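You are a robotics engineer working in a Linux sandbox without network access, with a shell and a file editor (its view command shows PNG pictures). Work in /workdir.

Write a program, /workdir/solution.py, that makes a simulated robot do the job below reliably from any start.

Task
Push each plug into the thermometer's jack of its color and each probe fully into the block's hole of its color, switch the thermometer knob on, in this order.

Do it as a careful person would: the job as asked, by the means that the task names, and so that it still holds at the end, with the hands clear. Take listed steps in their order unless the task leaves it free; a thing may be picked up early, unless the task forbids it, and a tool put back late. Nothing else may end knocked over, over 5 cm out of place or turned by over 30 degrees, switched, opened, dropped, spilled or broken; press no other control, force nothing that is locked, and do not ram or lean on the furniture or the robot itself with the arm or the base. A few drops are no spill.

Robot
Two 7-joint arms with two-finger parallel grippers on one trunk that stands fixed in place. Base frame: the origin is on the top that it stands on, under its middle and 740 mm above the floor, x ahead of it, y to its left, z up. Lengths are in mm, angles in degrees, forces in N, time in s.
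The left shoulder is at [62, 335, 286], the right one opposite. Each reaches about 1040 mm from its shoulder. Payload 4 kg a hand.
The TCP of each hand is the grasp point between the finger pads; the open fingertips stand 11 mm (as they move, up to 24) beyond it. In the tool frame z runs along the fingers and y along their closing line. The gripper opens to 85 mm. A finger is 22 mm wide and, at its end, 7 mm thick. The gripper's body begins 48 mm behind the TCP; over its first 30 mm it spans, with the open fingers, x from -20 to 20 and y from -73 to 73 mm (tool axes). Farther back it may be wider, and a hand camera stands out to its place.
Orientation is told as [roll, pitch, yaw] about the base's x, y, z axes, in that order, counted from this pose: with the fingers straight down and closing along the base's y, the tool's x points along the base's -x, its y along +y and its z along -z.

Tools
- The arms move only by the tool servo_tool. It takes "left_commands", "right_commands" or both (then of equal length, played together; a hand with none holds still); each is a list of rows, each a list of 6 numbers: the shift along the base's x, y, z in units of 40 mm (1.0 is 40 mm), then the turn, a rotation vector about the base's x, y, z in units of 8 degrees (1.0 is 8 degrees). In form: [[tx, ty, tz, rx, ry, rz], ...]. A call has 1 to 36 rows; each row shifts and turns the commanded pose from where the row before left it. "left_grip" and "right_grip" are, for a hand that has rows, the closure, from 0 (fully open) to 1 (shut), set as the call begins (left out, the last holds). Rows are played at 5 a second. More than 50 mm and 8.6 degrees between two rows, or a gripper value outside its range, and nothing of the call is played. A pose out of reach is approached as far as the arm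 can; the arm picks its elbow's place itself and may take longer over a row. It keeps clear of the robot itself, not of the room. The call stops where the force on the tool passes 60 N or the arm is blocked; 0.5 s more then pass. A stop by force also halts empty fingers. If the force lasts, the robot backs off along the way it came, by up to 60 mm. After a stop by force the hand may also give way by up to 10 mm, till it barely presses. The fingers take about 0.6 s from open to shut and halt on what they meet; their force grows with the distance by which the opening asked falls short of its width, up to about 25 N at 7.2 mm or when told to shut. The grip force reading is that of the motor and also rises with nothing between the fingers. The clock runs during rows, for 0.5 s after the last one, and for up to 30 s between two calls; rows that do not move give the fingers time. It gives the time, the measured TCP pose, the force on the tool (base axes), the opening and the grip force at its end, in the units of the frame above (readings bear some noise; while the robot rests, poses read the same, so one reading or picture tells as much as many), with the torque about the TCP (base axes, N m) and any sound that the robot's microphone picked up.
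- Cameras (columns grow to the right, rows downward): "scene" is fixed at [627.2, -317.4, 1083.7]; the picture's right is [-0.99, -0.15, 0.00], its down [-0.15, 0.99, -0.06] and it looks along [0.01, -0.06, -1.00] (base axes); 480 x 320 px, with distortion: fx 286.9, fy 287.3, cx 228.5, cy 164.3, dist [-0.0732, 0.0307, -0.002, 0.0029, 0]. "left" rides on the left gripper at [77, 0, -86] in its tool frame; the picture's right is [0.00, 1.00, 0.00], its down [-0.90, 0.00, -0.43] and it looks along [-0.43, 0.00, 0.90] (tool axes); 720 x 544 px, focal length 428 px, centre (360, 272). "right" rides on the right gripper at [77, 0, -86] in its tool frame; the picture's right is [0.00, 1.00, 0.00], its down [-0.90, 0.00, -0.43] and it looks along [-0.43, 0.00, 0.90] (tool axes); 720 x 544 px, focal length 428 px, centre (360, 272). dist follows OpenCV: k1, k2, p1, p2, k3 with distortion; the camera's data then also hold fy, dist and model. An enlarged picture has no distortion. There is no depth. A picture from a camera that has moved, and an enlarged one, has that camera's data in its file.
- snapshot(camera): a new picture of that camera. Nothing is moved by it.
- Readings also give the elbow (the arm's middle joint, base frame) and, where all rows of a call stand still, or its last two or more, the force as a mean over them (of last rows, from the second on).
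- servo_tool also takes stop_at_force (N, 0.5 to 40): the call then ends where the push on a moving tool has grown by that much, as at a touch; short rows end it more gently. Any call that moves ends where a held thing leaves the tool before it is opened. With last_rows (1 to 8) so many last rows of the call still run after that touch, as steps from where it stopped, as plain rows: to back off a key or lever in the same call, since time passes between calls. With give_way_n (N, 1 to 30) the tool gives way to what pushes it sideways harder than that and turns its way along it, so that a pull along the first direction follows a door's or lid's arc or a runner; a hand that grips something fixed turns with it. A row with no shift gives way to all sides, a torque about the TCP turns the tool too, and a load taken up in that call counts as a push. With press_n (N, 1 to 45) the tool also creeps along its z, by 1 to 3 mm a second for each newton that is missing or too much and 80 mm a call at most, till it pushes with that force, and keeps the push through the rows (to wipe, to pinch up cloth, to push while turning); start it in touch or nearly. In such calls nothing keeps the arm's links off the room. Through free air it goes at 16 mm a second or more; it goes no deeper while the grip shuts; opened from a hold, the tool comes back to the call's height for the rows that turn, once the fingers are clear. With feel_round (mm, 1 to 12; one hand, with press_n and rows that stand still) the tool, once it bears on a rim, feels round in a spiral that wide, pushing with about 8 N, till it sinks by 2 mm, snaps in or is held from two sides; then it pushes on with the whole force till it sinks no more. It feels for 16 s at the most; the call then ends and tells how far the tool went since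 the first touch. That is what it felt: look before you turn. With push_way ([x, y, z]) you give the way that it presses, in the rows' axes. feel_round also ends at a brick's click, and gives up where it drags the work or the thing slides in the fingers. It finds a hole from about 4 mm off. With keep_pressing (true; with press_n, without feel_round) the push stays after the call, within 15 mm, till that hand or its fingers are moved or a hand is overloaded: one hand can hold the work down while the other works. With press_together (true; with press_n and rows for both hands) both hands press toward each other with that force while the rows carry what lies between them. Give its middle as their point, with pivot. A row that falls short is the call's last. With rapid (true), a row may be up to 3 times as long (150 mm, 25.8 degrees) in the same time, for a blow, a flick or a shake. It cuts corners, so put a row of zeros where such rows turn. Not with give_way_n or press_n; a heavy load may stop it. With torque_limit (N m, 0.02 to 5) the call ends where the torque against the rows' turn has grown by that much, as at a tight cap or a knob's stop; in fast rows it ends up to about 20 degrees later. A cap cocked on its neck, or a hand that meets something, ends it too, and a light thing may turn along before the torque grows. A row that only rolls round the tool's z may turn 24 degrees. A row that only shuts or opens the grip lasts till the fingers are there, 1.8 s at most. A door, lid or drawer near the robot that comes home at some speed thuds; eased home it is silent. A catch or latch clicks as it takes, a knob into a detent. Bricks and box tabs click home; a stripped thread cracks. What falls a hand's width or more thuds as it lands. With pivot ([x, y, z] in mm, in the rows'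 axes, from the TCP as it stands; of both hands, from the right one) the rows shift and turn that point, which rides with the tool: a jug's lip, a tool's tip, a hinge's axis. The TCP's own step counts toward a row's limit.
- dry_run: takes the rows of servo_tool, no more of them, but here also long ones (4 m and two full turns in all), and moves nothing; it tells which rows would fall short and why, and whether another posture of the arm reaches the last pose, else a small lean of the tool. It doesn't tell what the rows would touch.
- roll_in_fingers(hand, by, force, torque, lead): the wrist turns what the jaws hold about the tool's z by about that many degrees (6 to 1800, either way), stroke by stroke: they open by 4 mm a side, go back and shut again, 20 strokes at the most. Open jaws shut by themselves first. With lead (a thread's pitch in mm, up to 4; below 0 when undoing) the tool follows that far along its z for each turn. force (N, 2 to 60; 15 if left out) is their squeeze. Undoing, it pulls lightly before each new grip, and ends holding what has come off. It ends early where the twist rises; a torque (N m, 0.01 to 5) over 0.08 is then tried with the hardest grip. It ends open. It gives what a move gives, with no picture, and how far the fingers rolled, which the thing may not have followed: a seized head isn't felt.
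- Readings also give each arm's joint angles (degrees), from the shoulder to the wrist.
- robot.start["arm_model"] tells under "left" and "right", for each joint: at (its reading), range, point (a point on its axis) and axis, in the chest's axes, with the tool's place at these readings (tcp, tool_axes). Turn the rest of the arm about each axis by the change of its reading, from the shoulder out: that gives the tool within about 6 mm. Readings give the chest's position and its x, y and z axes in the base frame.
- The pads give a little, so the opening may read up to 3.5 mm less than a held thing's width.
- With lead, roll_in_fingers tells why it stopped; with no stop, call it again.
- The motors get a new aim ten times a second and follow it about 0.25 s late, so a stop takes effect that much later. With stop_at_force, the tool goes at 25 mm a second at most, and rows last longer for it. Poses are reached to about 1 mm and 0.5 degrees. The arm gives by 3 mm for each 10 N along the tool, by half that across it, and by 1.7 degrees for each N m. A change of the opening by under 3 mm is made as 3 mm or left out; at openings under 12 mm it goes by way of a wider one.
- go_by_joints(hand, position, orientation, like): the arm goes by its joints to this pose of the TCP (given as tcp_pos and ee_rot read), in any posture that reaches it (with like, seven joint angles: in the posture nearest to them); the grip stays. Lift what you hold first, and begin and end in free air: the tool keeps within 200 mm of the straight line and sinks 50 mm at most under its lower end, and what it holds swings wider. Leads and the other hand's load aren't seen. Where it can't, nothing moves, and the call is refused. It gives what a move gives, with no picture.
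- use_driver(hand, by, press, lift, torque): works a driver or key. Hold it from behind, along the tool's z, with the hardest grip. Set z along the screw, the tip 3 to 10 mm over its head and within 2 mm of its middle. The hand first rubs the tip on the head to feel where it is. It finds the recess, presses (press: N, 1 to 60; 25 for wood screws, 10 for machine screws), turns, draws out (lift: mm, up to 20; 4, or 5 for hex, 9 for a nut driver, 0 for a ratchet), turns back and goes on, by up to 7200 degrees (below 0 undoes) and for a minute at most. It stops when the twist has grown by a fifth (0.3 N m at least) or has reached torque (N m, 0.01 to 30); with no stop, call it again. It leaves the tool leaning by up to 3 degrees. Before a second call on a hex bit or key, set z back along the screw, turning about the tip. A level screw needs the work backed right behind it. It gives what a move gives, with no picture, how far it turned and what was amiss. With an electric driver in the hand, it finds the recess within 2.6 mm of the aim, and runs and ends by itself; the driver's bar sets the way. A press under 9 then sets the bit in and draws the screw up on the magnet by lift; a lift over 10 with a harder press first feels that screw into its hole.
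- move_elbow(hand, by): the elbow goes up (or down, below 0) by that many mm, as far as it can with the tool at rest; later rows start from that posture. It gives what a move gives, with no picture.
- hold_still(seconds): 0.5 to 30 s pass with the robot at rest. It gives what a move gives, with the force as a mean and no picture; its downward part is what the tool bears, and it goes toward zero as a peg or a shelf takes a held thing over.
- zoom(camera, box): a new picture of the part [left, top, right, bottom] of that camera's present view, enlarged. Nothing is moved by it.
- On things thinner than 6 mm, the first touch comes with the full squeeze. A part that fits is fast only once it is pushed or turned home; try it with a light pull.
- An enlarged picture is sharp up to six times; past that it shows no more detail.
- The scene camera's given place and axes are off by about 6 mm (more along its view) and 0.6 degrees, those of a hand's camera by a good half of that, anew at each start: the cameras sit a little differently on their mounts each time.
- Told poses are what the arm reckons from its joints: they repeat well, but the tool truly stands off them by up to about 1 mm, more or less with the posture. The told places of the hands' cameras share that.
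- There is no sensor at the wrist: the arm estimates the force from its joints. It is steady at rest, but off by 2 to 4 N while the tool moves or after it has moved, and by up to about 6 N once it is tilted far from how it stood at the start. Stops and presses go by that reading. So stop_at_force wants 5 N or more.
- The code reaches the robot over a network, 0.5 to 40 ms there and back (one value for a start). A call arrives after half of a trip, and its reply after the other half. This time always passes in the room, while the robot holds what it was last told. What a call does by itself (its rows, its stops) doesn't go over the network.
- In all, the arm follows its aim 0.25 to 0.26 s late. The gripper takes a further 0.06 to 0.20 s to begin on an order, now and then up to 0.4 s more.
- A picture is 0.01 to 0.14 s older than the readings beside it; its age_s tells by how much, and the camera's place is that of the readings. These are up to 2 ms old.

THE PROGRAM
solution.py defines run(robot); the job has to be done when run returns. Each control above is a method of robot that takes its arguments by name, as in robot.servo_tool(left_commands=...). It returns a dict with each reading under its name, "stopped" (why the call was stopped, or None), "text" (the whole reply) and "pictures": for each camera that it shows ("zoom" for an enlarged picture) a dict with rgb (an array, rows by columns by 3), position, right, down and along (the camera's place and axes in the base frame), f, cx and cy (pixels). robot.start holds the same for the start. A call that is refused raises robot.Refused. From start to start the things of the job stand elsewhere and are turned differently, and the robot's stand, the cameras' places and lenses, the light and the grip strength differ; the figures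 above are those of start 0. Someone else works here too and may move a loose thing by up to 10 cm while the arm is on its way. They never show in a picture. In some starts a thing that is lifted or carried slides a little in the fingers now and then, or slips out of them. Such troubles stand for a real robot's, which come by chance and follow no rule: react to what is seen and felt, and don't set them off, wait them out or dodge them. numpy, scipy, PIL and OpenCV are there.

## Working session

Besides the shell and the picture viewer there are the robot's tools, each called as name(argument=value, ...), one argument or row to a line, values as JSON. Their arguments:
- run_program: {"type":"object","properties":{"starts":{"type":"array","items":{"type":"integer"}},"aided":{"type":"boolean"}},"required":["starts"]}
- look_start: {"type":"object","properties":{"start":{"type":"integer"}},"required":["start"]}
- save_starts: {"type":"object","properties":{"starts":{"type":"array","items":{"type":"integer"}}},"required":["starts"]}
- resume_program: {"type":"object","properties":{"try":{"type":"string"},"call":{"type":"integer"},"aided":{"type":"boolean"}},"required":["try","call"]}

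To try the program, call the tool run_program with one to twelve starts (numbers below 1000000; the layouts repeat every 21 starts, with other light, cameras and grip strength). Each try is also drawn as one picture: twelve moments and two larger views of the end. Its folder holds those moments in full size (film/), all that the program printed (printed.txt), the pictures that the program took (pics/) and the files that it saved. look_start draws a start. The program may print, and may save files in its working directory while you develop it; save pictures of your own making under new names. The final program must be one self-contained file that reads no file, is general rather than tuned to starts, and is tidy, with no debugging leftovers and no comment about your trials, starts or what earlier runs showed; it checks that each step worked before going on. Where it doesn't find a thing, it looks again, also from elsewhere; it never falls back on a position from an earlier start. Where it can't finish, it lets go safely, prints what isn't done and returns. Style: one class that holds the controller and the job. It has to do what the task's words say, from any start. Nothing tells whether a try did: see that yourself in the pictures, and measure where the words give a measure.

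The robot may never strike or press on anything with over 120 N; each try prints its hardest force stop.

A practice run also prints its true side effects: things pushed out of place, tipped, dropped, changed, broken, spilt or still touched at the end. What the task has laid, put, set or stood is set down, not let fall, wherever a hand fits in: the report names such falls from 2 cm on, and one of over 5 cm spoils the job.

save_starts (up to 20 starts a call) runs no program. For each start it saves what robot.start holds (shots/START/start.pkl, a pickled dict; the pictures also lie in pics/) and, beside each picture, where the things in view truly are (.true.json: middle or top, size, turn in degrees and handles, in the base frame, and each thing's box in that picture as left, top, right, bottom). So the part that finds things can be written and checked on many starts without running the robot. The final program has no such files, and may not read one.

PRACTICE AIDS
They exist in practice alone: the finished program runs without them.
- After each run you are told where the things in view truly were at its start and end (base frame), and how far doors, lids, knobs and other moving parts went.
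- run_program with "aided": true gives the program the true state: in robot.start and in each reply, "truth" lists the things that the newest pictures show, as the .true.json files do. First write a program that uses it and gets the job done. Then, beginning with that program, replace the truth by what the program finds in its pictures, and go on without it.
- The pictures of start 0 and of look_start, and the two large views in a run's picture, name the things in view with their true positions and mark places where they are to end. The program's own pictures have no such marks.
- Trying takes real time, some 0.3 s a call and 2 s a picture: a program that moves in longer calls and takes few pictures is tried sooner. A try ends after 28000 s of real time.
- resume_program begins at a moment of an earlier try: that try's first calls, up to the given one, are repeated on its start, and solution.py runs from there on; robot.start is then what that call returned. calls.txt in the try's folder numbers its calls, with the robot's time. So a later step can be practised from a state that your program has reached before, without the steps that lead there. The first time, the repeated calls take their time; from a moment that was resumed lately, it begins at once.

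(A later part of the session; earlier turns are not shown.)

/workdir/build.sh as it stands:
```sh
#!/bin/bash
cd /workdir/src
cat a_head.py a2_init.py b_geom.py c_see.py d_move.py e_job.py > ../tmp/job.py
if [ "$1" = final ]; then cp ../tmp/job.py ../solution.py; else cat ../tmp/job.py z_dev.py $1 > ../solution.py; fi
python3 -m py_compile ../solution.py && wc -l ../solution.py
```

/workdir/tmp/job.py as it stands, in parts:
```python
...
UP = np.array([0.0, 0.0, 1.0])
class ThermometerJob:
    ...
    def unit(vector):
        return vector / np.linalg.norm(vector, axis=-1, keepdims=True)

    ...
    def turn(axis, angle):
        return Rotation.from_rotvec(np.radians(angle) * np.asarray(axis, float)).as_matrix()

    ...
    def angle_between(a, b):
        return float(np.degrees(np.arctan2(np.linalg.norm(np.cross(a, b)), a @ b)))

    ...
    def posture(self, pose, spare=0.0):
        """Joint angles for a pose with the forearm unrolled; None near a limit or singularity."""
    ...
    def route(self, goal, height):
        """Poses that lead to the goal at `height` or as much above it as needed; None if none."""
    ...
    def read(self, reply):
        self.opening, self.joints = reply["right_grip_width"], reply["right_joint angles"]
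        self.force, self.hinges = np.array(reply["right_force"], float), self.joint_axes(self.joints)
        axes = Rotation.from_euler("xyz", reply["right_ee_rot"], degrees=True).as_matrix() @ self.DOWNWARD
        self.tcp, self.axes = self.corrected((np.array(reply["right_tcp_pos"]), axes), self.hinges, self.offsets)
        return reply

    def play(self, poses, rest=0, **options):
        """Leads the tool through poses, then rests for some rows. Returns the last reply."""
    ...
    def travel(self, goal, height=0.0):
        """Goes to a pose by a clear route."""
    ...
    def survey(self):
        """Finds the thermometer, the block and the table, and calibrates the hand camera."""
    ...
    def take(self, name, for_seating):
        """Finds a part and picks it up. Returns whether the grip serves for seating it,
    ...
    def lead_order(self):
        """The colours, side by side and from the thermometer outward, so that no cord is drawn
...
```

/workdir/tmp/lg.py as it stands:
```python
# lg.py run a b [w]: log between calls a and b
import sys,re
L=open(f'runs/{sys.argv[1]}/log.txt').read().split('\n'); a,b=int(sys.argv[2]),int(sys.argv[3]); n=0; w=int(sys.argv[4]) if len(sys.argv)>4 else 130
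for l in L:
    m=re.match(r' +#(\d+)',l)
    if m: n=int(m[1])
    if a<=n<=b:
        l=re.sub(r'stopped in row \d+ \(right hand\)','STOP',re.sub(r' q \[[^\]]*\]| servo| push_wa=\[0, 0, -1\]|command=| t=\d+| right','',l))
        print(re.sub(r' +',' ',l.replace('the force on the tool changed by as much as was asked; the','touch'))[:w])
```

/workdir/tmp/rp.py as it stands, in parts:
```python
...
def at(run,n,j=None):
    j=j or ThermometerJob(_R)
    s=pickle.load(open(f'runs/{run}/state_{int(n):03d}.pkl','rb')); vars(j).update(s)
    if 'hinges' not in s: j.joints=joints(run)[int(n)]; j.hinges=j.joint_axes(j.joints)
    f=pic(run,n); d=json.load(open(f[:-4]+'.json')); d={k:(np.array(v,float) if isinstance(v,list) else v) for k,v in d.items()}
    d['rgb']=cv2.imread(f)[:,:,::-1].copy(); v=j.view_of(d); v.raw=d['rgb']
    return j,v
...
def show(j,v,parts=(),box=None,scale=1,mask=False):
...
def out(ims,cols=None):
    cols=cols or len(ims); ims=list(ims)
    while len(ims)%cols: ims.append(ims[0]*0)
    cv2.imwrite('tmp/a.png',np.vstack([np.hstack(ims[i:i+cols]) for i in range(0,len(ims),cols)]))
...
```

run_program(
  starts=[68,79,44,82,72,57,59,47],
  aided=true,
)

```text
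start 68: the program ran to its end; ended at 794 s after 432 calls; force stops 0; side effects: none; picture: runs/038_start68/film.png
truly, at the start (base frame, mm): red lead middle [870.0, -482.0, 3.0]; red plug middle [799.0, -586.0, 6.0], turned -44.0 degrees; red probe middle [743.0, -581.0, 7.0], turned -44.0 degrees; yellow lead middle [819.0, -419.0, 2.0]; yellow plug middle [751.0, -526.0, 6.0], turned -41.0 degrees; yellow probe middle [697.0, -524.0, 7.0], turned -41.0 degrees; green lead middle [551.0, -45.0, 2.0]; green plug middle [509.0, -164.0, 6.0], turned -29.0 degrees; green probe middle [454.0, -173.0, 7.0], turned -29.0 degrees; blue lead middle [943.0, -489.0, 3.0]; blue plug middle [934.0, -615.0, 6.0], turned -12.0 degrees; blue probe middle [883.0, -639.0, 7.0], turned -17.0 degrees; purple lead middle [641.0, -117.0, 2.0]; purple plug middle [575.0, -218.0, 6.0], turned -43.0 degrees; purple probe middle [521.0, -213.0, 7.0], turned -43.0 degrees; thermometer knob middle [656.0, -459.0, 43.0], turned to 0.0 degrees (shut 0.0, open 90.0)
truly, at the end (base frame, mm): red lead middle [514.0, -326.0, 68.0]; red plug middle [567.0, -314.0, 46.0], turned -19.0 degrees; red probe middle [342.0, -231.0, 7.0], turned -110.0 degrees; yellow lead middle [544.0, -396.0, 27.0]; yellow plug middle [599.0, -341.0, 46.0], turned -48.0 degrees; yellow probe middle [386.0, -304.0, 7.0], turned -132.0 degrees; green lead middle [566.0, -240.0, 37.0]; green plug middle [630.0, -369.0, 46.0], turned -32.0 degrees; green probe middle [362.0, -121.0, 7.0], turned -109.0 degrees; blue lead middle [745.0, -445.0, 41.0]; blue plug middle [662.0, -397.0, 46.0], turned -168.0 degrees; blue probe middle [745.0, -643.0, 7.0], turned -163.0 degrees; purple lead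 middle [671.0, -334.0, 29.0]; purple plug middle [693.0, -425.0, 46.0], turned -48.0 degrees; purple probe middle [463.0, -237.0, 7.0], turned -109.0 degrees; thermometer knob middle [655.0, -460.0, 43.0], turned to 0.0 degrees (shut 0.0, open 90.0)
truly, parts that move: thermometer knob turns from 0 (shut) to 90 (open) degrees: 0 at the start, 0 to 0 on the way, 0 at the end
ENDED KeyError('stop')
real 656 s

start 79: the program ran to its end; ended at 1599 s after 1005 calls; force stops 0; side effects: none; picture: runs/038_start79/film.png
truly, at the start (base frame, mm): red lead middle [964.0, -443.0, 4.0]; red plug middle [877.0, -521.0, 7.0], turned -42.0 degrees; red probe middle [822.0, -516.0, 7.0], turned -42.0 degrees; yellow lead middle [838.0, -503.0, 3.0]; yellow plug middle [743.0, -587.0, 6.0], turned -58.0 degrees; yellow probe middle [692.0, -569.0, 7.0], turned -58.0 degrees; green lead middle [488.0, -107.0, 2.0]; green plug middle [435.0, -222.0, 6.0], turned -34.0 degrees; green probe middle [380.0, -226.0, 7.0], turned -34.0 degrees; blue lead middle [891.0, -475.0, 3.0]; blue plug middle [885.0, -601.0, 6.0], turned -15.0 degrees; blue probe middle [835.0, -625.0, 7.0], turned -13.0 degrees; purple lead middle [556.0, -210.0, 2.0]; purple plug middle [480.0, -311.0, 6.0], turned -47.0 degrees; purple probe middle [425.0, -303.0, 7.0], turned -47.0 degrees; thermometer knob middle [667.0, -441.0, 43.0], turned to 0.0 degrees (shut 0.0, open 90.0)
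truly, at the end (base frame, mm): red lead middle [681.0, -284.0, 67.0]; red plug middle [549.0, -306.0, 46.0], turned -144.0 degrees; red probe middle [794.0, -384.0, 9.0], turned -15.0 degrees; yellow lead middle [637.0, -435.0, 19.0]; yellow plug middle [634.0, -308.0, 6.0], turned 89.0 degrees; yellow probe middle [765.0, -459.0, 7.0], turned 144.0 degrees; green lead middle [545.0, -316.0, 43.0]; green plug middle [618.0, -355.0, 46.0], turned -43.0 degrees; green probe middle [385.0, -212.0, 7.0], turned -125.0 degrees; blue lead middle [632.0, -353.0, 43.0]; blue plug middle [774.0, -371.0, 6.0], turned 71.0 degrees; blue probe middle [629.0, -477.0, 6.0], turned 66.0 degrees; purple lead middle [595.0, -300.0, 43.0]; purple plug middle [686.0, -404.0, 46.0], turned -73.0 degrees; purple probe middle [397.0, -295.0, 7.0], turned -70.0 degrees; thermometer knob middle [651.0, -442.0, 43.0], turned to 0.0 degrees (shut 0.0, open 90.0)
truly, parts that move: thermometer knob turns from 0 (shut) to 90 (open) degrees: 0 at the start, 0 to 0 on the way, 0 at the end
Setback in install yellow plug - its tip does not meet the socket
Setback in install yellow plug - it slipped from the fingers
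Setback in install red plug - the fingers did not close on it alone
Setback in install yellow plug - it cannot be gripped in its socket
Setback in install yellow plug - it cannot be gripped in its socket
Setback in install yellow plug - it cannot be gripped in its socket
Setback in install yellow plug - it cannot be gripped in its socket
Giving up: not every plug could be seated.
Not done: the yellow plug is not fully in; the blue plug is not fully in; the red probe is not fully in; the yellow probe is not fully in; the green probe is not fully in; the blue probe is not fully in; the purple probe is not fully in; the knob is not on.
real 1624 s

start 44: the program ran to its end; ended at 848 s after 441 calls; force stops 0; side effects: none; picture: runs/038_start44/film.png
truly, at the start (base frame, mm): red lead middle [869.0, -426.0, 3.0]; red plug middle [835.0, -551.0, 6.0], turned -27.0 degrees; red probe middle [782.0, -558.0, 7.0], turned -31.0 degrees; yellow lead middle [825.0, -437.0, 3.0]; yellow plug middle [739.0, -530.0, 6.0], turned -42.0 degrees; yellow probe middle [686.0, -516.0, 7.0], turned -49.0 degrees; green lead middle [530.0, -63.0, 2.0]; green plug middle [483.0, -181.0, 6.0], turned -31.0 degrees; green probe middle [429.0, -188.0, 7.0], turned -31.0 degrees; blue lead middle [944.0, -547.0, 2.0]; blue plug middle [881.0, -656.0, 6.0], turned -40.0 degrees; blue probe middle [825.0, -654.0, 7.0], turned -40.0 degrees; purple lead middle [561.0, -220.0, 2.0]; purple plug middle [474.0, -316.0, 6.0], turned -63.0 degrees; purple probe middle [425.0, -294.0, 7.0], turned -63.0 degrees; thermometer knob middle [663.0, -445.0, 43.0], turned to 0.0 degrees (shut 0.0, open 90.0)
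truly, at the end (base frame, mm): red lead middle [599.0, -376.0, 45.0]; red plug middle [582.0, -296.0, 46.0], turned 132.0 degrees; red probe middle [423.0, -350.0, 7.0], turned 69.0 degrees; yellow lead middle [539.0, -298.0, 41.0]; yellow plug middle [613.0, -324.0, 46.0], turned -43.0 degrees; yellow probe middle [425.0, -295.0, 10.0], turned 39.0 degrees; green lead middle [597.0, -269.0, 43.0]; green plug middle [644.0, -352.0, 46.0], turned -32.0 degrees; green probe middle [419.0, -160.0, 7.0], turned 55.0 degrees; blue lead middle [755.0, -443.0, 40.0]; blue plug middle [676.0, -380.0, 46.0], turned -59.0 degrees; blue probe middle [756.0, -627.0, 7.0], turned 19.0 degrees; purple lead middle [637.0, -304.0, 51.0]; purple plug middle [707.0, -408.0, 47.0], turned -164.0 degrees; purple probe middle [421.0, -287.0, 7.0], turned -78.0 degrees; thermometer knob middle [668.0, -443.0, 43.0], turned to 0.0 degrees (shut 0.0, open 90.0)
truly, parts that move: thermometer knob turns from 0 (shut) to 90 (open) degrees: 0 at the start, 0 to 0.6 on the way, 0 at the end
ENDED KeyError('stop')
real 752 s

start 82: the program ran to its end; ended at 986 s after 529 calls; force stops 0; side effects: none; picture: runs/038_start82/film.png
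truly, at the start (base frame, mm): red lead middle [884.0, -483.0, 2.0]; red plug middle [814.0, -588.0, 6.0], turned -46.0 degrees; red probe middle [758.0, -581.0, 7.0], turned -46.0 degrees; yellow lead middle [797.0, -418.0, 2.0]; yellow plug middle [750.0, -530.0, 6.0], turned -21.0 degrees; yellow probe middle [699.0, -547.0, 7.0], turned -21.0 degrees; green lead middle [593.0, -69.0, 3.0]; green plug middle [522.0, -155.0, 6.0], turned -26.0 degrees; green probe middle [464.0, -160.0, 7.0], turned -32.0 degrees; blue lead middle [921.0, -533.0, 2.0]; blue plug middle [865.0, -646.0, 6.0], turned -36.0 degrees; blue probe middle [810.0, -649.0, 7.0], turned -36.0 degrees; purple lead middle [548.0, -132.0, 2.0]; purple plug middle [510.0, -253.0, 6.0], turned -27.0 degrees; purple probe middle [456.0, -263.0, 7.0], turned -27.0 degrees; thermometer knob middle [636.0, -467.0, 43.0], turned to 0.0 degrees (shut 0.0, open 90.0)
truly, at the end (base frame, mm): red lead middle [513.0, -256.0, 22.0]; red plug middle [580.0, -305.0, 46.0], turned 35.0 degrees; red probe middle [347.0, -247.0, 7.0], turned 65.0 degrees; yellow lead middle [583.0, -333.0, 64.0]; yellow plug middle [604.0, -339.0, 46.0], turned -64.0 degrees; yellow probe middle [409.0, -241.0, 6.0], turned 44.0 degrees; green lead middle [606.0, -318.0, 42.0]; green plug middle [629.0, -373.0, 46.0], turned 178.0 degrees; green probe middle [432.0, -160.0, 7.0], turned 55.0 degrees; blue lead middle [674.0, -506.0, 42.0]; blue plug middle [653.0, -407.0, 46.0], turned -66.0 degrees; blue probe middle [773.0, -638.0, 7.0], turned 23.0 degrees; purple lead middle [698.0, -300.0, 53.0]; purple plug middle [678.0, -441.0, 46.0], turned -49.0 degrees; purple probe middle [537.0, -231.0, 7.0], turned -68.0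 degrees; thermometer knob middle [632.0, -466.0, 43.0], turned to 0.0 degrees (shut 0.0, open 90.0)
truly, parts that move: thermometer knob turns from 0 (shut) to 90 (open) degrees: 0 at the start, 0 to 0 on the way, 0 at the end
Setback in install green plug - it slipped from the fingers
Setback in install green plug - it did not stay in its socket
Setback in install green plug - the fingers did not close on it alone
ENDED KeyError('stop')
real 870 s

start 72: the program ran to its end; ended at 853 s after 474 calls; force stops 0; side effects: none; picture: runs/038_start72/film.png
truly, at the start (base frame, mm): red lead middle [946.0, -433.0, 3.0]; red plug middle [865.0, -526.0, 6.0], turned -47.0 degrees; red probe middle [810.0, -517.0, 7.0], turned -47.0 degrees; yellow lead middle [784.0, -444.0, 2.0]; yellow plug middle [717.0, -547.0, 6.0], turned -34.0 degrees; yellow probe middle [663.0, -551.0, 7.0], turned -34.0 degrees; green lead middle [484.0, -100.0, 2.0]; green plug middle [433.0, -216.0, 6.0], turned -33.0 degrees; green probe middle [378.0, -220.0, 7.0], turned -33.0 degrees; blue lead middle [916.0, -499.0, 2.0]; blue plug middle [914.0, -625.0, 6.0], turned -11.0 degrees; blue probe middle [865.0, -651.0, 7.0], turned -11.0 degrees; purple lead middle [538.0, -193.0, 2.0]; purple plug middle [477.0, -304.0, 6.0], turned -38.0 degrees; purple probe middle [423.0, -305.0, 7.0], turned -38.0 degrees; thermometer knob middle [663.0, -442.0, 43.0], turned to 0.0 degrees (shut 0.0, open 90.0)
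truly, at the end (base frame, mm): red lead middle [581.0, -400.0, 40.0]; red plug middle [569.0, -301.0, 46.0], turned -129.0 degrees; red probe middle [407.0, -358.0, 7.0], turned 66.0 degrees; yellow lead middle [656.0, -397.0, 48.0]; yellow plug middle [601.0, -328.0, 46.0], turned -69.0 degrees; yellow probe middle [620.0, -575.0, 7.0], turned -176.0 degrees; green lead middle [583.0, -259.0, 39.0]; green plug middle [634.0, -354.0, 46.0], turned -47.0 degrees; green probe middle [416.0, -113.0, 7.0], turned 39.0 degrees; blue lead middle [688.0, -483.0, 37.0]; blue plug middle [666.0, -381.0, 46.0], turned -124.0 degrees; blue probe middle [764.0, -635.0, 6.0], turned -47.0 degrees; purple lead middle [619.0, -310.0, 52.0]; purple plug middle [699.0, -407.0, 46.0], turned -28.0 degrees; purple probe middle [409.0, -283.0, 7.0], turned 100.0 degrees; thermometer knob middle [662.0, -444.0, 43.0], turned to 0.0 degrees (shut 0.0, open 90.0)
truly, parts that move: thermometer knob turns from 0 (shut) to 90 (open) degrees: 0 at the start, 0 to 0 on the way, 0 at the end
ENDED KeyError('stop')
real 886 s

start 57: the program ran to its end; ended at 744 s after 412 calls; force stops 0; side effects: none; picture: runs/038_start57/film.png
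truly, at the start (base frame, mm): red lead middle [933.0, -429.0, 3.0]; red plug middle [870.0, -540.0, 6.0], turned -39.0 degrees; red probe middle [816.0, -539.0, 7.0], turned -41.0 degrees; yellow lead middle [866.0, -421.0, 3.0]; yellow plug middle [782.0, -514.0, 6.0], turned -41.0 degrees; yellow probe middle [728.0, -503.0, 7.0], turned -53.0 degrees; green lead middle [467.0, -90.0, 2.0]; green plug middle [444.0, -215.0, 6.0], turned -20.0 degrees; green probe middle [392.0, -232.0, 7.0], turned -20.0 degrees; blue lead middle [969.0, -522.0, 2.0]; blue plug middle [918.0, -638.0, 6.0], turned -34.0 degrees; blue probe middle [863.0, -642.0, 7.0], turned -34.0 degrees; purple lead middle [581.0, -147.0, 2.0]; purple plug middle [522.0, -259.0, 6.0], turned -37.0 degrees; purple probe middle [467.0, -260.0, 7.0], turned -37.0 degrees; thermometer knob middle [658.0, -453.0, 43.0], turned to 0.0 degrees (shut 0.0, open 90.0)
truly, at the end (base frame, mm): red lead middle [541.0, -398.0, 37.0]; red plug middle [554.0, -317.0, 46.0], turned 18.0 degrees; red probe middle [393.0, -301.0, 7.0], turned 52.0 degrees; yellow lead middle [530.0, -266.0, 36.0]; yellow plug middle [588.0, -342.0, 46.0], turned -28.0 degrees; yellow probe middle [373.0, -236.0, 7.0], turned 63.0 degrees; green lead middle [564.0, -255.0, 41.0]; green plug middle [622.0, -366.0, 46.0], turned -33.0 degrees; green probe middle [387.0, -121.0, 7.0], turned -137.0 degrees; blue lead middle [701.0, -482.0, 30.0]; blue plug middle [656.0, -391.0, 46.0], turned 115.0 degrees; blue probe middle [760.0, -627.0, 7.0], turned 178.0 degrees; purple lead middle [719.0, -279.0, 47.0]; purple plug middle [690.0, -415.0, 46.0], turned -38.0 degrees; purple probe middle [550.0, -210.0, 7.0], turned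 -78.0 degrees; thermometer knob middle [655.0, -454.0, 43.0], turned to 0.0 degrees (shut 0.0, open 90.0)
truly, parts that move: thermometer knob turns from 0 (shut) to 90 (open) degrees: 0 at the start, 0 to 0 on the way, 0 at the end
ENDED KeyError('stop')
real 617 s

start 59: the program ran to its end; ended at 792 s after 426 calls; force stops 0; side effects: none; picture: runs/038_start59/film.png
truly, at the start (base frame, mm): red lead middle [913.0, -429.0, 2.0]; red plug middle [853.0, -541.0, 6.0], turned -38.0 degrees; red probe middle [797.0, -540.0, 7.0], turned -38.0 degrees; yellow lead middle [823.0, -376.0, 2.0]; yellow plug middle [773.0, -493.0, 6.0], turned -33.0 degrees; yellow probe middle [718.0, -498.0, 7.0], turned -33.0 degrees; green lead middle [592.0, -64.0, 2.0]; green plug middle [519.0, -162.0, 6.0], turned -60.0 degrees; green probe middle [469.0, -142.0, 7.0], turned -60.0 degrees; blue lead middle [939.0, -499.0, 2.0]; blue plug middle [907.0, -621.0, 6.0], turned -24.0 degrees; blue probe middle [853.0, -634.0, 7.0], turned -24.0 degrees; purple lead middle [535.0, -186.0, 3.0]; purple plug middle [469.0, -285.0, 6.0], turned -30.0 degrees; purple probe middle [415.0, -293.0, 7.0], turned -30.0 degrees; thermometer knob middle [663.0, -443.0, 43.0], turned to 0.0 degrees (shut 0.0, open 90.0)
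truly, at the end (base frame, mm): red lead middle [538.0, -222.0, 30.0]; red plug middle [584.0, -290.0, 46.0], turned -38.0 degrees; red probe middle [383.0, -196.0, 7.0], turned 55.0 degrees; yellow lead middle [552.0, -256.0, 48.0]; yellow plug middle [614.0, -319.0, 46.0], turned -65.0 degrees; yellow probe middle [395.0, -292.0, 7.0], turned 90.0 degrees; green lead middle [636.0, -220.0, 55.0]; green plug middle [645.0, -348.0, 46.0], turned -31.0 degrees; green probe middle [467.0, -126.0, 7.0], turned -133.0 degrees; blue lead middle [754.0, -438.0, 35.0]; blue plug middle [675.0, -377.0, 46.0], turned -75.0 degrees; blue probe middle [748.0, -627.0, 7.0], turned 17.0 degrees; purple lead middle [738.0, -266.0, 48.0]; purple plug middle [705.0, -406.0, 46.0], turned -34.0 degrees; purple probe middle [574.0, -181.0, 7.0], turned -77.0 degrees; thermometer knob middle [665.0, -440.0, 43.0], turned to 0.0 degrees (shut 0.0, open 90.0)
truly, parts that move: thermometer knob turns from 0 (shut) to 90 (open) degrees: 0 at the start, 0 to 0 on the way, 0 at the end
Setback in install blue plug - the fingers did not close on it alone
ENDED KeyError('stop')
real 668 s

start 47: the program ran to its end; ended at 803 s after 461 calls; force stops 0; side effects: none; picture: runs/038_start47/film.png
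truly, at the start (base frame, mm): red lead middle [870.0, -482.0, 3.0]; red plug middle [799.0, -586.0, 6.0], turned -44.0 degrees; red probe middle [743.0, -581.0, 7.0], turned -44.0 degrees; yellow lead middle [819.0, -419.0, 2.0]; yellow plug middle [751.0, -526.0, 6.0], turned -41.0 degrees; yellow probe middle [697.0, -524.0, 7.0], turned -41.0 degrees; green lead middle [551.0, -45.0, 2.0]; green plug middle [509.0, -164.0, 6.0], turned -29.0 degrees; green probe middle [454.0, -173.0, 7.0], turned -29.0 degrees; blue lead middle [943.0, -489.0, 3.0]; blue plug middle [934.0, -615.0, 6.0], turned -12.0 degrees; blue probe middle [883.0, -639.0, 7.0], turned -17.0 degrees; purple lead middle [641.0, -117.0, 2.0]; purple plug middle [575.0, -218.0, 6.0], turned -43.0 degrees; purple probe middle [521.0, -213.0, 7.0], turned -43.0 degrees; thermometer knob middle [656.0, -459.0, 43.0], turned to 0.0 degrees (shut 0.0, open 90.0)
truly, at the end (base frame, mm): red lead middle [539.0, -317.0, 58.0]; red plug middle [566.0, -315.0, 46.0], turned -27.0 degrees; red probe middle [338.0, -245.0, 7.0], turned -110.0 degrees; yellow lead middle [544.0, -398.0, 26.0]; yellow plug middle [598.0, -342.0, 46.0], turned -64.0 degrees; yellow probe middle [379.0, -316.0, 7.0], turned -122.0 degrees; green lead middle [578.0, -242.0, 39.0]; green plug middle [629.0, -370.0, 46.0], turned -48.0 degrees; green probe middle [392.0, -101.0, 7.0], turned -120.0 degrees; blue lead middle [743.0, -445.0, 36.0]; blue plug middle [661.0, -397.0, 46.0], turned -165.0 degrees; blue probe middle [743.0, -645.0, 7.0], turned -161.0 degrees; purple lead middle [677.0, -339.0, 28.0]; purple plug middle [693.0, -425.0, 46.0], turned -47.0 degrees; purple probe middle [471.0, -243.0, 7.0],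 turned -111.0 degrees; thermometer knob middle [654.0, -460.0, 43.0], turned to 0.0 degrees (shut 0.0, open 90.0)
truly, parts that move: thermometer knob turns from 0 (shut) to 90 (open) degrees: 0 at the start, 0 to 0 on the way, 0 at the end
ENDED KeyError('stop')
real 638 s
```

```bash
cd /workdir; export PYTHONPATH=$PYTHONPATH:tmp; python3 tmp/ev2.py 038_start79 038_start82 038_start72 038_start44 038_start59| cut -c1-420; cat tmp/pv.py; grep -n "snapshot scene" runs/038_start79/log.txt | head -12
```

```text
038_start79 
18 purple plug 39 lay(704,70,150) 53 seat snap out=-0.5 felt=0.1 
83 green plug 104 seat snap out=1 felt=0.0 
134 yellow plug 155 lift_clear 164 lay(764,70,30) 177 seat 185 !! touch_top its tip does not meet the socket 185 !! lay_down there is no free spot to lay it down 
190 yellow plug 212 examine 228 lay(744,60,30) 247 seat feel 262 !! seat it slipped from the fingers 
266 red plug 293 examine 310 !! pick the fingers did not close on it alone 
310 red plug 331 lift_clear 340 lay(648,49,15) 354 seat snap out=-2 out=-0.5 felt=0.7 
392 yellow plug out=None out=None felt=Non out=None out=None felt=Non out=None out=None felt=Non out=None out=None felt=Non out=None out=None felt=Non out=None out=None felt=Non out=None out=None out=None out=None out=None out=None out=None out=None 547 !! grip_standing it cannot be gripped in its socket 
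547 yellow plug out=None out=None felt=Non out=None out=None felt=Non out=None out=None felt=Non out=None out=None felt=Non out=None out=None felt=Non out=None out=None felt=Non out=None out=None out=None out=None out=None out=None out=None out=None 698 !! grip_standing it cannot be gripped in its socket 
698 yellow plug out=None out=None felt=Non out=None out=None felt=Non out=None out=None felt=Non out=None out=None felt=Non out=None out=None felt=Non out=None out=None felt=Non out=None out=None out=None out=None out=None out=None out=None out=None 852 !! grip_standing it cannot be gripped in its socket 
852 yellow plug out=None out=None felt=Non out=None out=None felt=Non out=None out=None felt=Non out=None out=None felt=Non out=None out=None felt=Non out=None out=None felt=Non out=None out=None out=None out=None out=None out=None out=None out=None 1004 !! grip_standing it cannot be gripped in its socket
038_start82 
21 purple plug 38 lift_clear 46 seat snap out=0 felt=-0.2 
76 green plug 100 lift_clear 108 seat 118 !! seat it slipped from the fingers 
122 green plug out=None 132 !! push_on_end it did not stay in its socket 
132 yellow plug 153 lift_clear 162 lay(592,61,15) 176 seat snap out=2 felt=-0.2 
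208 red plug 235 lay(691,51,0) 252 seat snap out=0 out=0 felt=0.1 
286 green plug 290 turn(red,-80) 306 examine 321 !! pick the fingers did not close on it alone 
321 green plug 329 examine 347 lay(509,81,105) 361 seat snap out=0 felt=0.0 
391 red probe park 409 lay(446,85,31) 
412 yellow probe park 429 lay(490,119,-4) 
432 blue plug 452 lay(569,71,-15) 469 seat snap out=0.5 felt=-0.2 
500 blue probe park 518 lay(967,98,161) 521 check_row out=-1 out=-0.5 out=0 out=-1 out=-1
038_start72 
18 purple plug 38 seat snap out=1 felt=-0.1 
71 green plug 94 lift_clear 102 seat snap out=0.5 felt=-0.3 
132 yellow plug 154 seat snap out=-0.5 felt=-0.4 
184 red plug 208 lift_clear 217 lay(760,60,30) 231 seat snap out=-0.5 felt=-0.4 
258 red probe park 277 lay(567,48,21) 
280 yellow probe park 297 lay(821,61,166) 
300 blue plug 320 lay(680,60,0) 336 seat out=1 out=2.5 felt=1.8 out=1.5 felt=1.9 out=1.5 felt=2.3 out=1.5 felt=1.8 out=2.5 408 draw_out 415 seat snap out=0 felt=-0.1 
446 blue probe park 464 lay(952,108,156) 467 check_row out=-1 out=-1 out=-0.5 out=-1.5 out=0
038_start44 
19 purple plug 38 lay(644,60,135) 52 seat feel out=None 72 draw_out snap out=1 felt=0.2 
110 green plug 113 turn(purple,-80) 141 seat feel snap out=1 felt=0.0 
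172 yellow plug 193 lift_clear 202 lay(766,70,45) 215 seat snap out=2 felt=-0.5 
247 red plug 270 seat snap out=-1 felt=-0.2 
300 red probe park 318 lay(578,58,23) 
321 yellow probe park 339 lay(539,88,-7) 
342 blue plug 363 lay(765,70,0) 385 seat snap out=0.5 felt=-0.6 
413 blue probe park 431 lay(951,104,153) 434 check_row out=-2 out=1.5 out=2 out=1.5 out=0
038_start59 
18 purple plug 38 lift_clear 46 seat feel snap out=1 felt=0.1 
77 green plug 99 seat feel snap out=0.5 felt=-0.0 
127 yellow plug 150 lay(764,62,45) 164 seat feel snap out=-0.5 felt=0.1 
196 red plug 221 lay(763,62,15) 239 seat snap out=0 felt=-0.3 
270 red probe park 288 lay(440,141,20) 
291 yellow probe park 309 lay(515,85,40) 
312 blue plug 331 !! pick the fingers did not close on it alone 
331 blue plug 350 lay(763,62,15) 367 seat feel snap out=-0.5 felt=0.1 
398 blue probe park 416 lay(947,99,151) 419 check_row out=-1.5 out=-1.5 out=0 out=-0.5 out=1
# pv.py run scale cols n1 n2 ... [crop=x0,y0,x1,y1]: montage of my pictures by my call number
import sys,glob,cv2,numpy as np,os
def pic(run,n):
    st=sorted(glob.glob(f'runs/{run}/state_*.pkl'),key=lambda s:int(s.split('_')[-1][:-4]))
    ps=sorted([p for p in glob.glob(f'runs/{run}/pics/*_right.png')+glob.glob(f'runs/{run}/pics/*_zoom.png') if not os.path.basename(p).startswith('000_')],key=lambda s:int(os.path.basename(s).split('_')[0]))
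    k=max(i for i,s in enumerate(st) if int(s.split('_')[-1][:-4])<=int(n)); return ps[k-len(st)]
if __name__=='__main__':
    a=sys.argv[1:]; crop=[x for x in a if x.startswith('crop=')]; a=[x for x in a if x not in crop]
    run,scale,cols=a[0],float(a[1]),int(a[2]); ims=[]
    if os.path.exists('tmp/a.png'): os.remove('tmp/a.png')
    for n in a[3:]:
        if ':' in n: run,n=n.split(':')
        im=cv2.imread(pic(run,n))
        if crop: x0,y0,x1,y1=map(int,crop[0][5:].split(',')); im=im[y0:y1,x0:x1]
        im=cv2.resize((255*(im/255.)**0.8).astype(np.uint8),None,fx=scale,fy=scale,interpolation=cv2.INTER_AREA if scale<1 else cv2.INTER_CUBIC)
        cv2.putText(im,f'{run[4:]}:{n}',(3,12),0,0.45,(0,255,255),1); ims.append(im)
    while len(ims)%cols: ims.append(ims[0]*0)
    cv2.imwrite('tmp/a.png',np.vstack([np.hstack(ims[i:i+cols]) for i in range(0,len(ims),cols)]))
255:    #157 snapshot scene
257:    #159 snapshot scene
259:    #161 snapshot scene
261:    #163 snapshot scene
550:    #333 snapshot scene
552:    #335 snapshot scene
554:    #337 snapshot scene
556:    #339 snapshot scene
```

```bash
cd /workdir; export PYTHONPATH=$PYTHONPATH:tmp; cat > tmp/sc.py <<'E'
import sys,glob,cv2,numpy as np,os
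ims=[]
for r in sys.argv[1:]:
    for p in sorted(glob.glob(f'runs/{r}/pics/*_scene.png'),key=lambda s:int(os.path.basename(s).split('_')[0]))[0:9]:
        if os.path.basename(p).startswith('000'): continue
        im=cv2.imread(p)[40:300,40:380]; im=cv2.resize((255*(im/255.)**0.8).astype(np.uint8),None,fx=1.15,fy=1.15,interpolation=cv2.INTER_CUBIC); cv2.putText(im,r[9:]+' '+os.path.basename(p),(3,12),0,0.45,(0,255,255),1); ims.append(im)
cv2.imwrite('tmp/a.png',np.vstack([np.hstack(ims[i:i+4]) for i in range(0,len(ims)-3,4)]))
E
python3 tmp/sc.py 038_start79 038_start82; python3 tmp/lg.py 038_start79 150 186 150 | grep -v truth | head -70
```

```text
 #150 snapshot
< hover <yellow plug c=[940.8 112.7 6. ] hd=77 sl=0 m=0.07>
> pick (<yellow plug c=[940.8 112.7 6. ] hd=77 sl=0 m=0.07>,<grip -20 0 0 r0 cost -1>)
 #151 3 grip=0.73 [938.7 108.8 81.1] F [-0.1 1.6 0.2] w 23.2 
 #152 3 [939.7 109.2 42.7] F [-0.8 1. 1.2] w 23.2 
 #153 7 stop_at=6 [940. 108.8 26.2] F [-1.1 -0.8 4.4] w 23.2 
 #154 4 grip=1.0 [939.8 109.1 26.5] F [-1.1 -0.3 4.5] w 11.5 
 #155 4 [939.7 109.4 68.9] F [-0.9 -0.4 -0.9] w 11.5 
> lift_clear ()
 #156 25 [945. 181.4 532.8] F [-1.3 -0.7 -0.5] w 11.5 
 #157 snapshot scene
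 #158 11 [883.4 22.8 527.4] F [-0.4 0.5 -2.3] w 11.5 
 #159 snapshot scene
 #160 13 [883.7 201.3 424.2] F [-0.6 -1.5 -0.9] w 11.5 
 #161 snapshot scene
 #162 16 [884.1 291.4 166.8] F [-0.1 -2.1 -0.4] w 11.5 
 #163 snapshot scene
> lay_down ()
 #164 17 [760.8 68. 56.3] F [-0.3 -0.4 1.3] w 11.5 
> let_go (<yellow plug c=[764.5 70.1 6. ] hd=30 sl=0>)
 #165 12 stop_at=6 [761.1 68.2 26.5] F [-1.1 -0.4 1.8] w 11.5 STOP: touch
 #166 3 grip=0.69 [761.1 68.2 26.4] F [-1. -0.2 1.3] w 25.9 
 #167 4 [751.7 63.3 99.6] F [ 0.1 -0.3 0.1] w 25.9 
> inspect ((yellow,plug))
 #168 14 [764.3 -1.3 143.5] F [-0.6 -0.1 0.7] w 25.9 
 #169 snapshot
< inspect (<yellow plug c=[760.9 67. 6. ] hd=25 sl=0 m=0.08>,<view 169>)
< choose_grip <grip 28 0 6 r0 cost 4>
> hover (<yellow plug c=[760.9 67. 6. ] hd=25 sl=0 m=0.08>,<view 169>,<grip 28 0 6 r0 cost 4>)
 #170 3 grip=0.47 [764.4 -1.3 143.7] F [-0.7 -0.1 0.7] w 44.8 
 #171 18 [771.6 72. 81.3] F [ 0.4 -0.1 1.1] w 44.8 
 #172 snapshot
< hover <yellow plug c=[760.9 66.8 6. ] hd=24 sl=0 m=0.22>
> pick (<yellow plug c=[760.9 66.8 6. ] hd=24 sl=0 m=0.22>,<grip 28 0 6 r0 cost -1>)
 #173 3 grip=0.73 [771.5 72. 81.3] F [ 0.3 -0. 1.1] w 22.9 
 #174 3 [771.4 71.9 43.2] F [0.3 0.1 2.4] w 22.9 
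 #175 7 stop_at=6 [771.3 72.3 26.6] F [-1.6 -0.6 4.5] w 22.9 
 #176 4 grip=1.0 [771.7 72.3 26.9] F [-0.1 -0.2 4.9] w 11.5 
 #177 4 [770.7 71.4 68.9] F [ 0.7 0. -0.5] w 11.5 
> seat ()
 #178 18 [639.6 116. 129.3] F [ 1. -0.4 -0.8] w 11.5 
 #179 snapshot
 #180 8 [657.6 192.9 99.1] F [ 0.2 -1.1 -0.7] w 11.5 
 #181 snapshot
< find_hole [661.9 209. 34. ]
< fit_held <yellow plug c=[662.7 214.2 75.7] hd=-105 sl=72 m=26.86>
 #182 7 [657.7 200.5 115.2] F [-0.3 -0.1 0.3] w 11.5 
 #183 snapshot
< find_hole [661.4 208.3 34. ]
< fit_held <yellow plug c=[663.8 213.1 85.6] hd=-119 sl=87 m=40.04>
< cords_near set()
 #184 1 [650. 200. 102.9] F [-0.8 0.4 1.3] w 11.5 
 #185 9 stop_at=6 [650.5 200.1 79.3] F [ 0.1 -1.6 2.8] w 11.5 
!! touch_top its tip does not meet the socket
> lay_down ()
!! lay_down there is no free spot to lay it down
 #186 27 stop_at=6 [650.5 199.9 79.4] F [-1. -1.3 1.4] w 11.5 STOP: touch 
```

View /workdir/tmp/a.png

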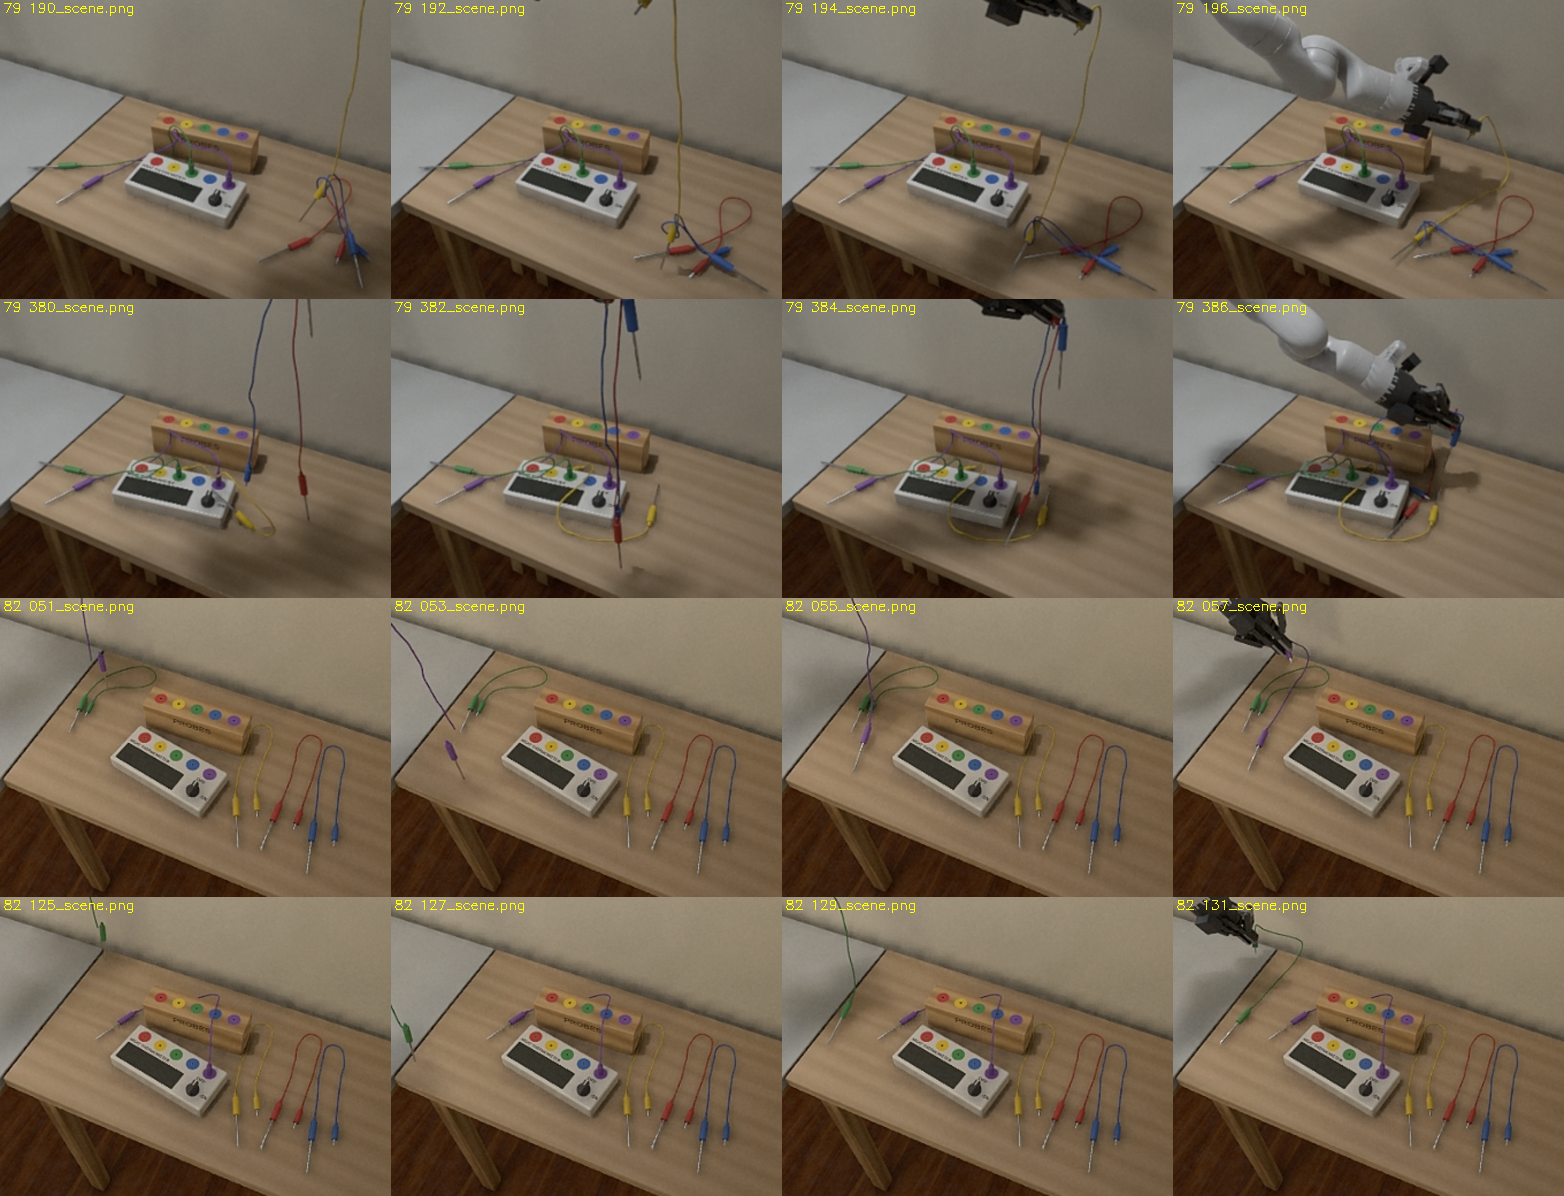

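```bash
cd /workdir; export PYTHONPATH=$PYTHONPATH:tmp; cat > src/x_lift.py <<'E'

def _carry(self,point):
    outward = self.unit((point - self.shoulder) * (1, 1, 0))
    hinge = np.cross(self.axes[:, 2], outward)
    for draw, share in product((0, 40, 80, 120), np.linspace(0, 1, 6)):
        axes = self.turn(self.unit(hinge), share * self.angle_between(self.axes[:, 2], outward)) @ self.axes
        pose = point - draw * outward - axes @ self.held.centre, axes
        if self.posture(pose, 10) is not None and self.route(pose, 0):
            self.travel(pose); break
def _test(self):
    self.robot.go_by_joints(hand="left", position=[150, 20, 420], orientation=[0, 0, -30], like=[70, 0, 0, 100, 0, 80, 120])
    self.survey(); self.lead_order()
    kind=('plug','probe')[int(abs(self.robot.start['right_tcp_pos'][1])*10)%2]
    print(kind)
    name=('yellow',kind); self.take(name,False); src=self.sources[name]; H=515 if kind=='plug' else 455
    for h in (H,H+80,H+160):
        _carry(self,src.centre+80*src.axis+h*UP); self.play([],rest=5); self.robot.snapshot(camera='scene')
    self.robot.servo_tool(right_commands=[[0,0,-2.5,0,0,0],[0,0,2.5,0,0,0]]*5+[[0]*6]*5,rapid=True); self.robot.snapshot(camera='scene')
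ThermometerJob.run=_test
E
./build.sh x_lift.py
cat > tmp/t96.py <<'E'
from rp import *
ims=[]
for run,c in (('038_start82','green'),('038_start82','yellow'),('038_start72','green')):
    L=open(f'runs/{run}/log.txt').read().split('\n'); i=next(i for i,l in enumerate(L) if l.startswith(f'> install (({c},plug'))
    i=next(k for k in range(i,len(L)) if L[k].startswith('< entangled')); n=int(re.match(r' +#(\d+)',L[i-1])[1]); j,v=at(run,n)
    ims+=[show(j,v,scale=0.7),show(j,v,scale=0.7,mask=True)]
out(ims[::2]+ims[1::2],3)
E
python3 tmp/t96.py
```

```text
1842 ../solution.py
```

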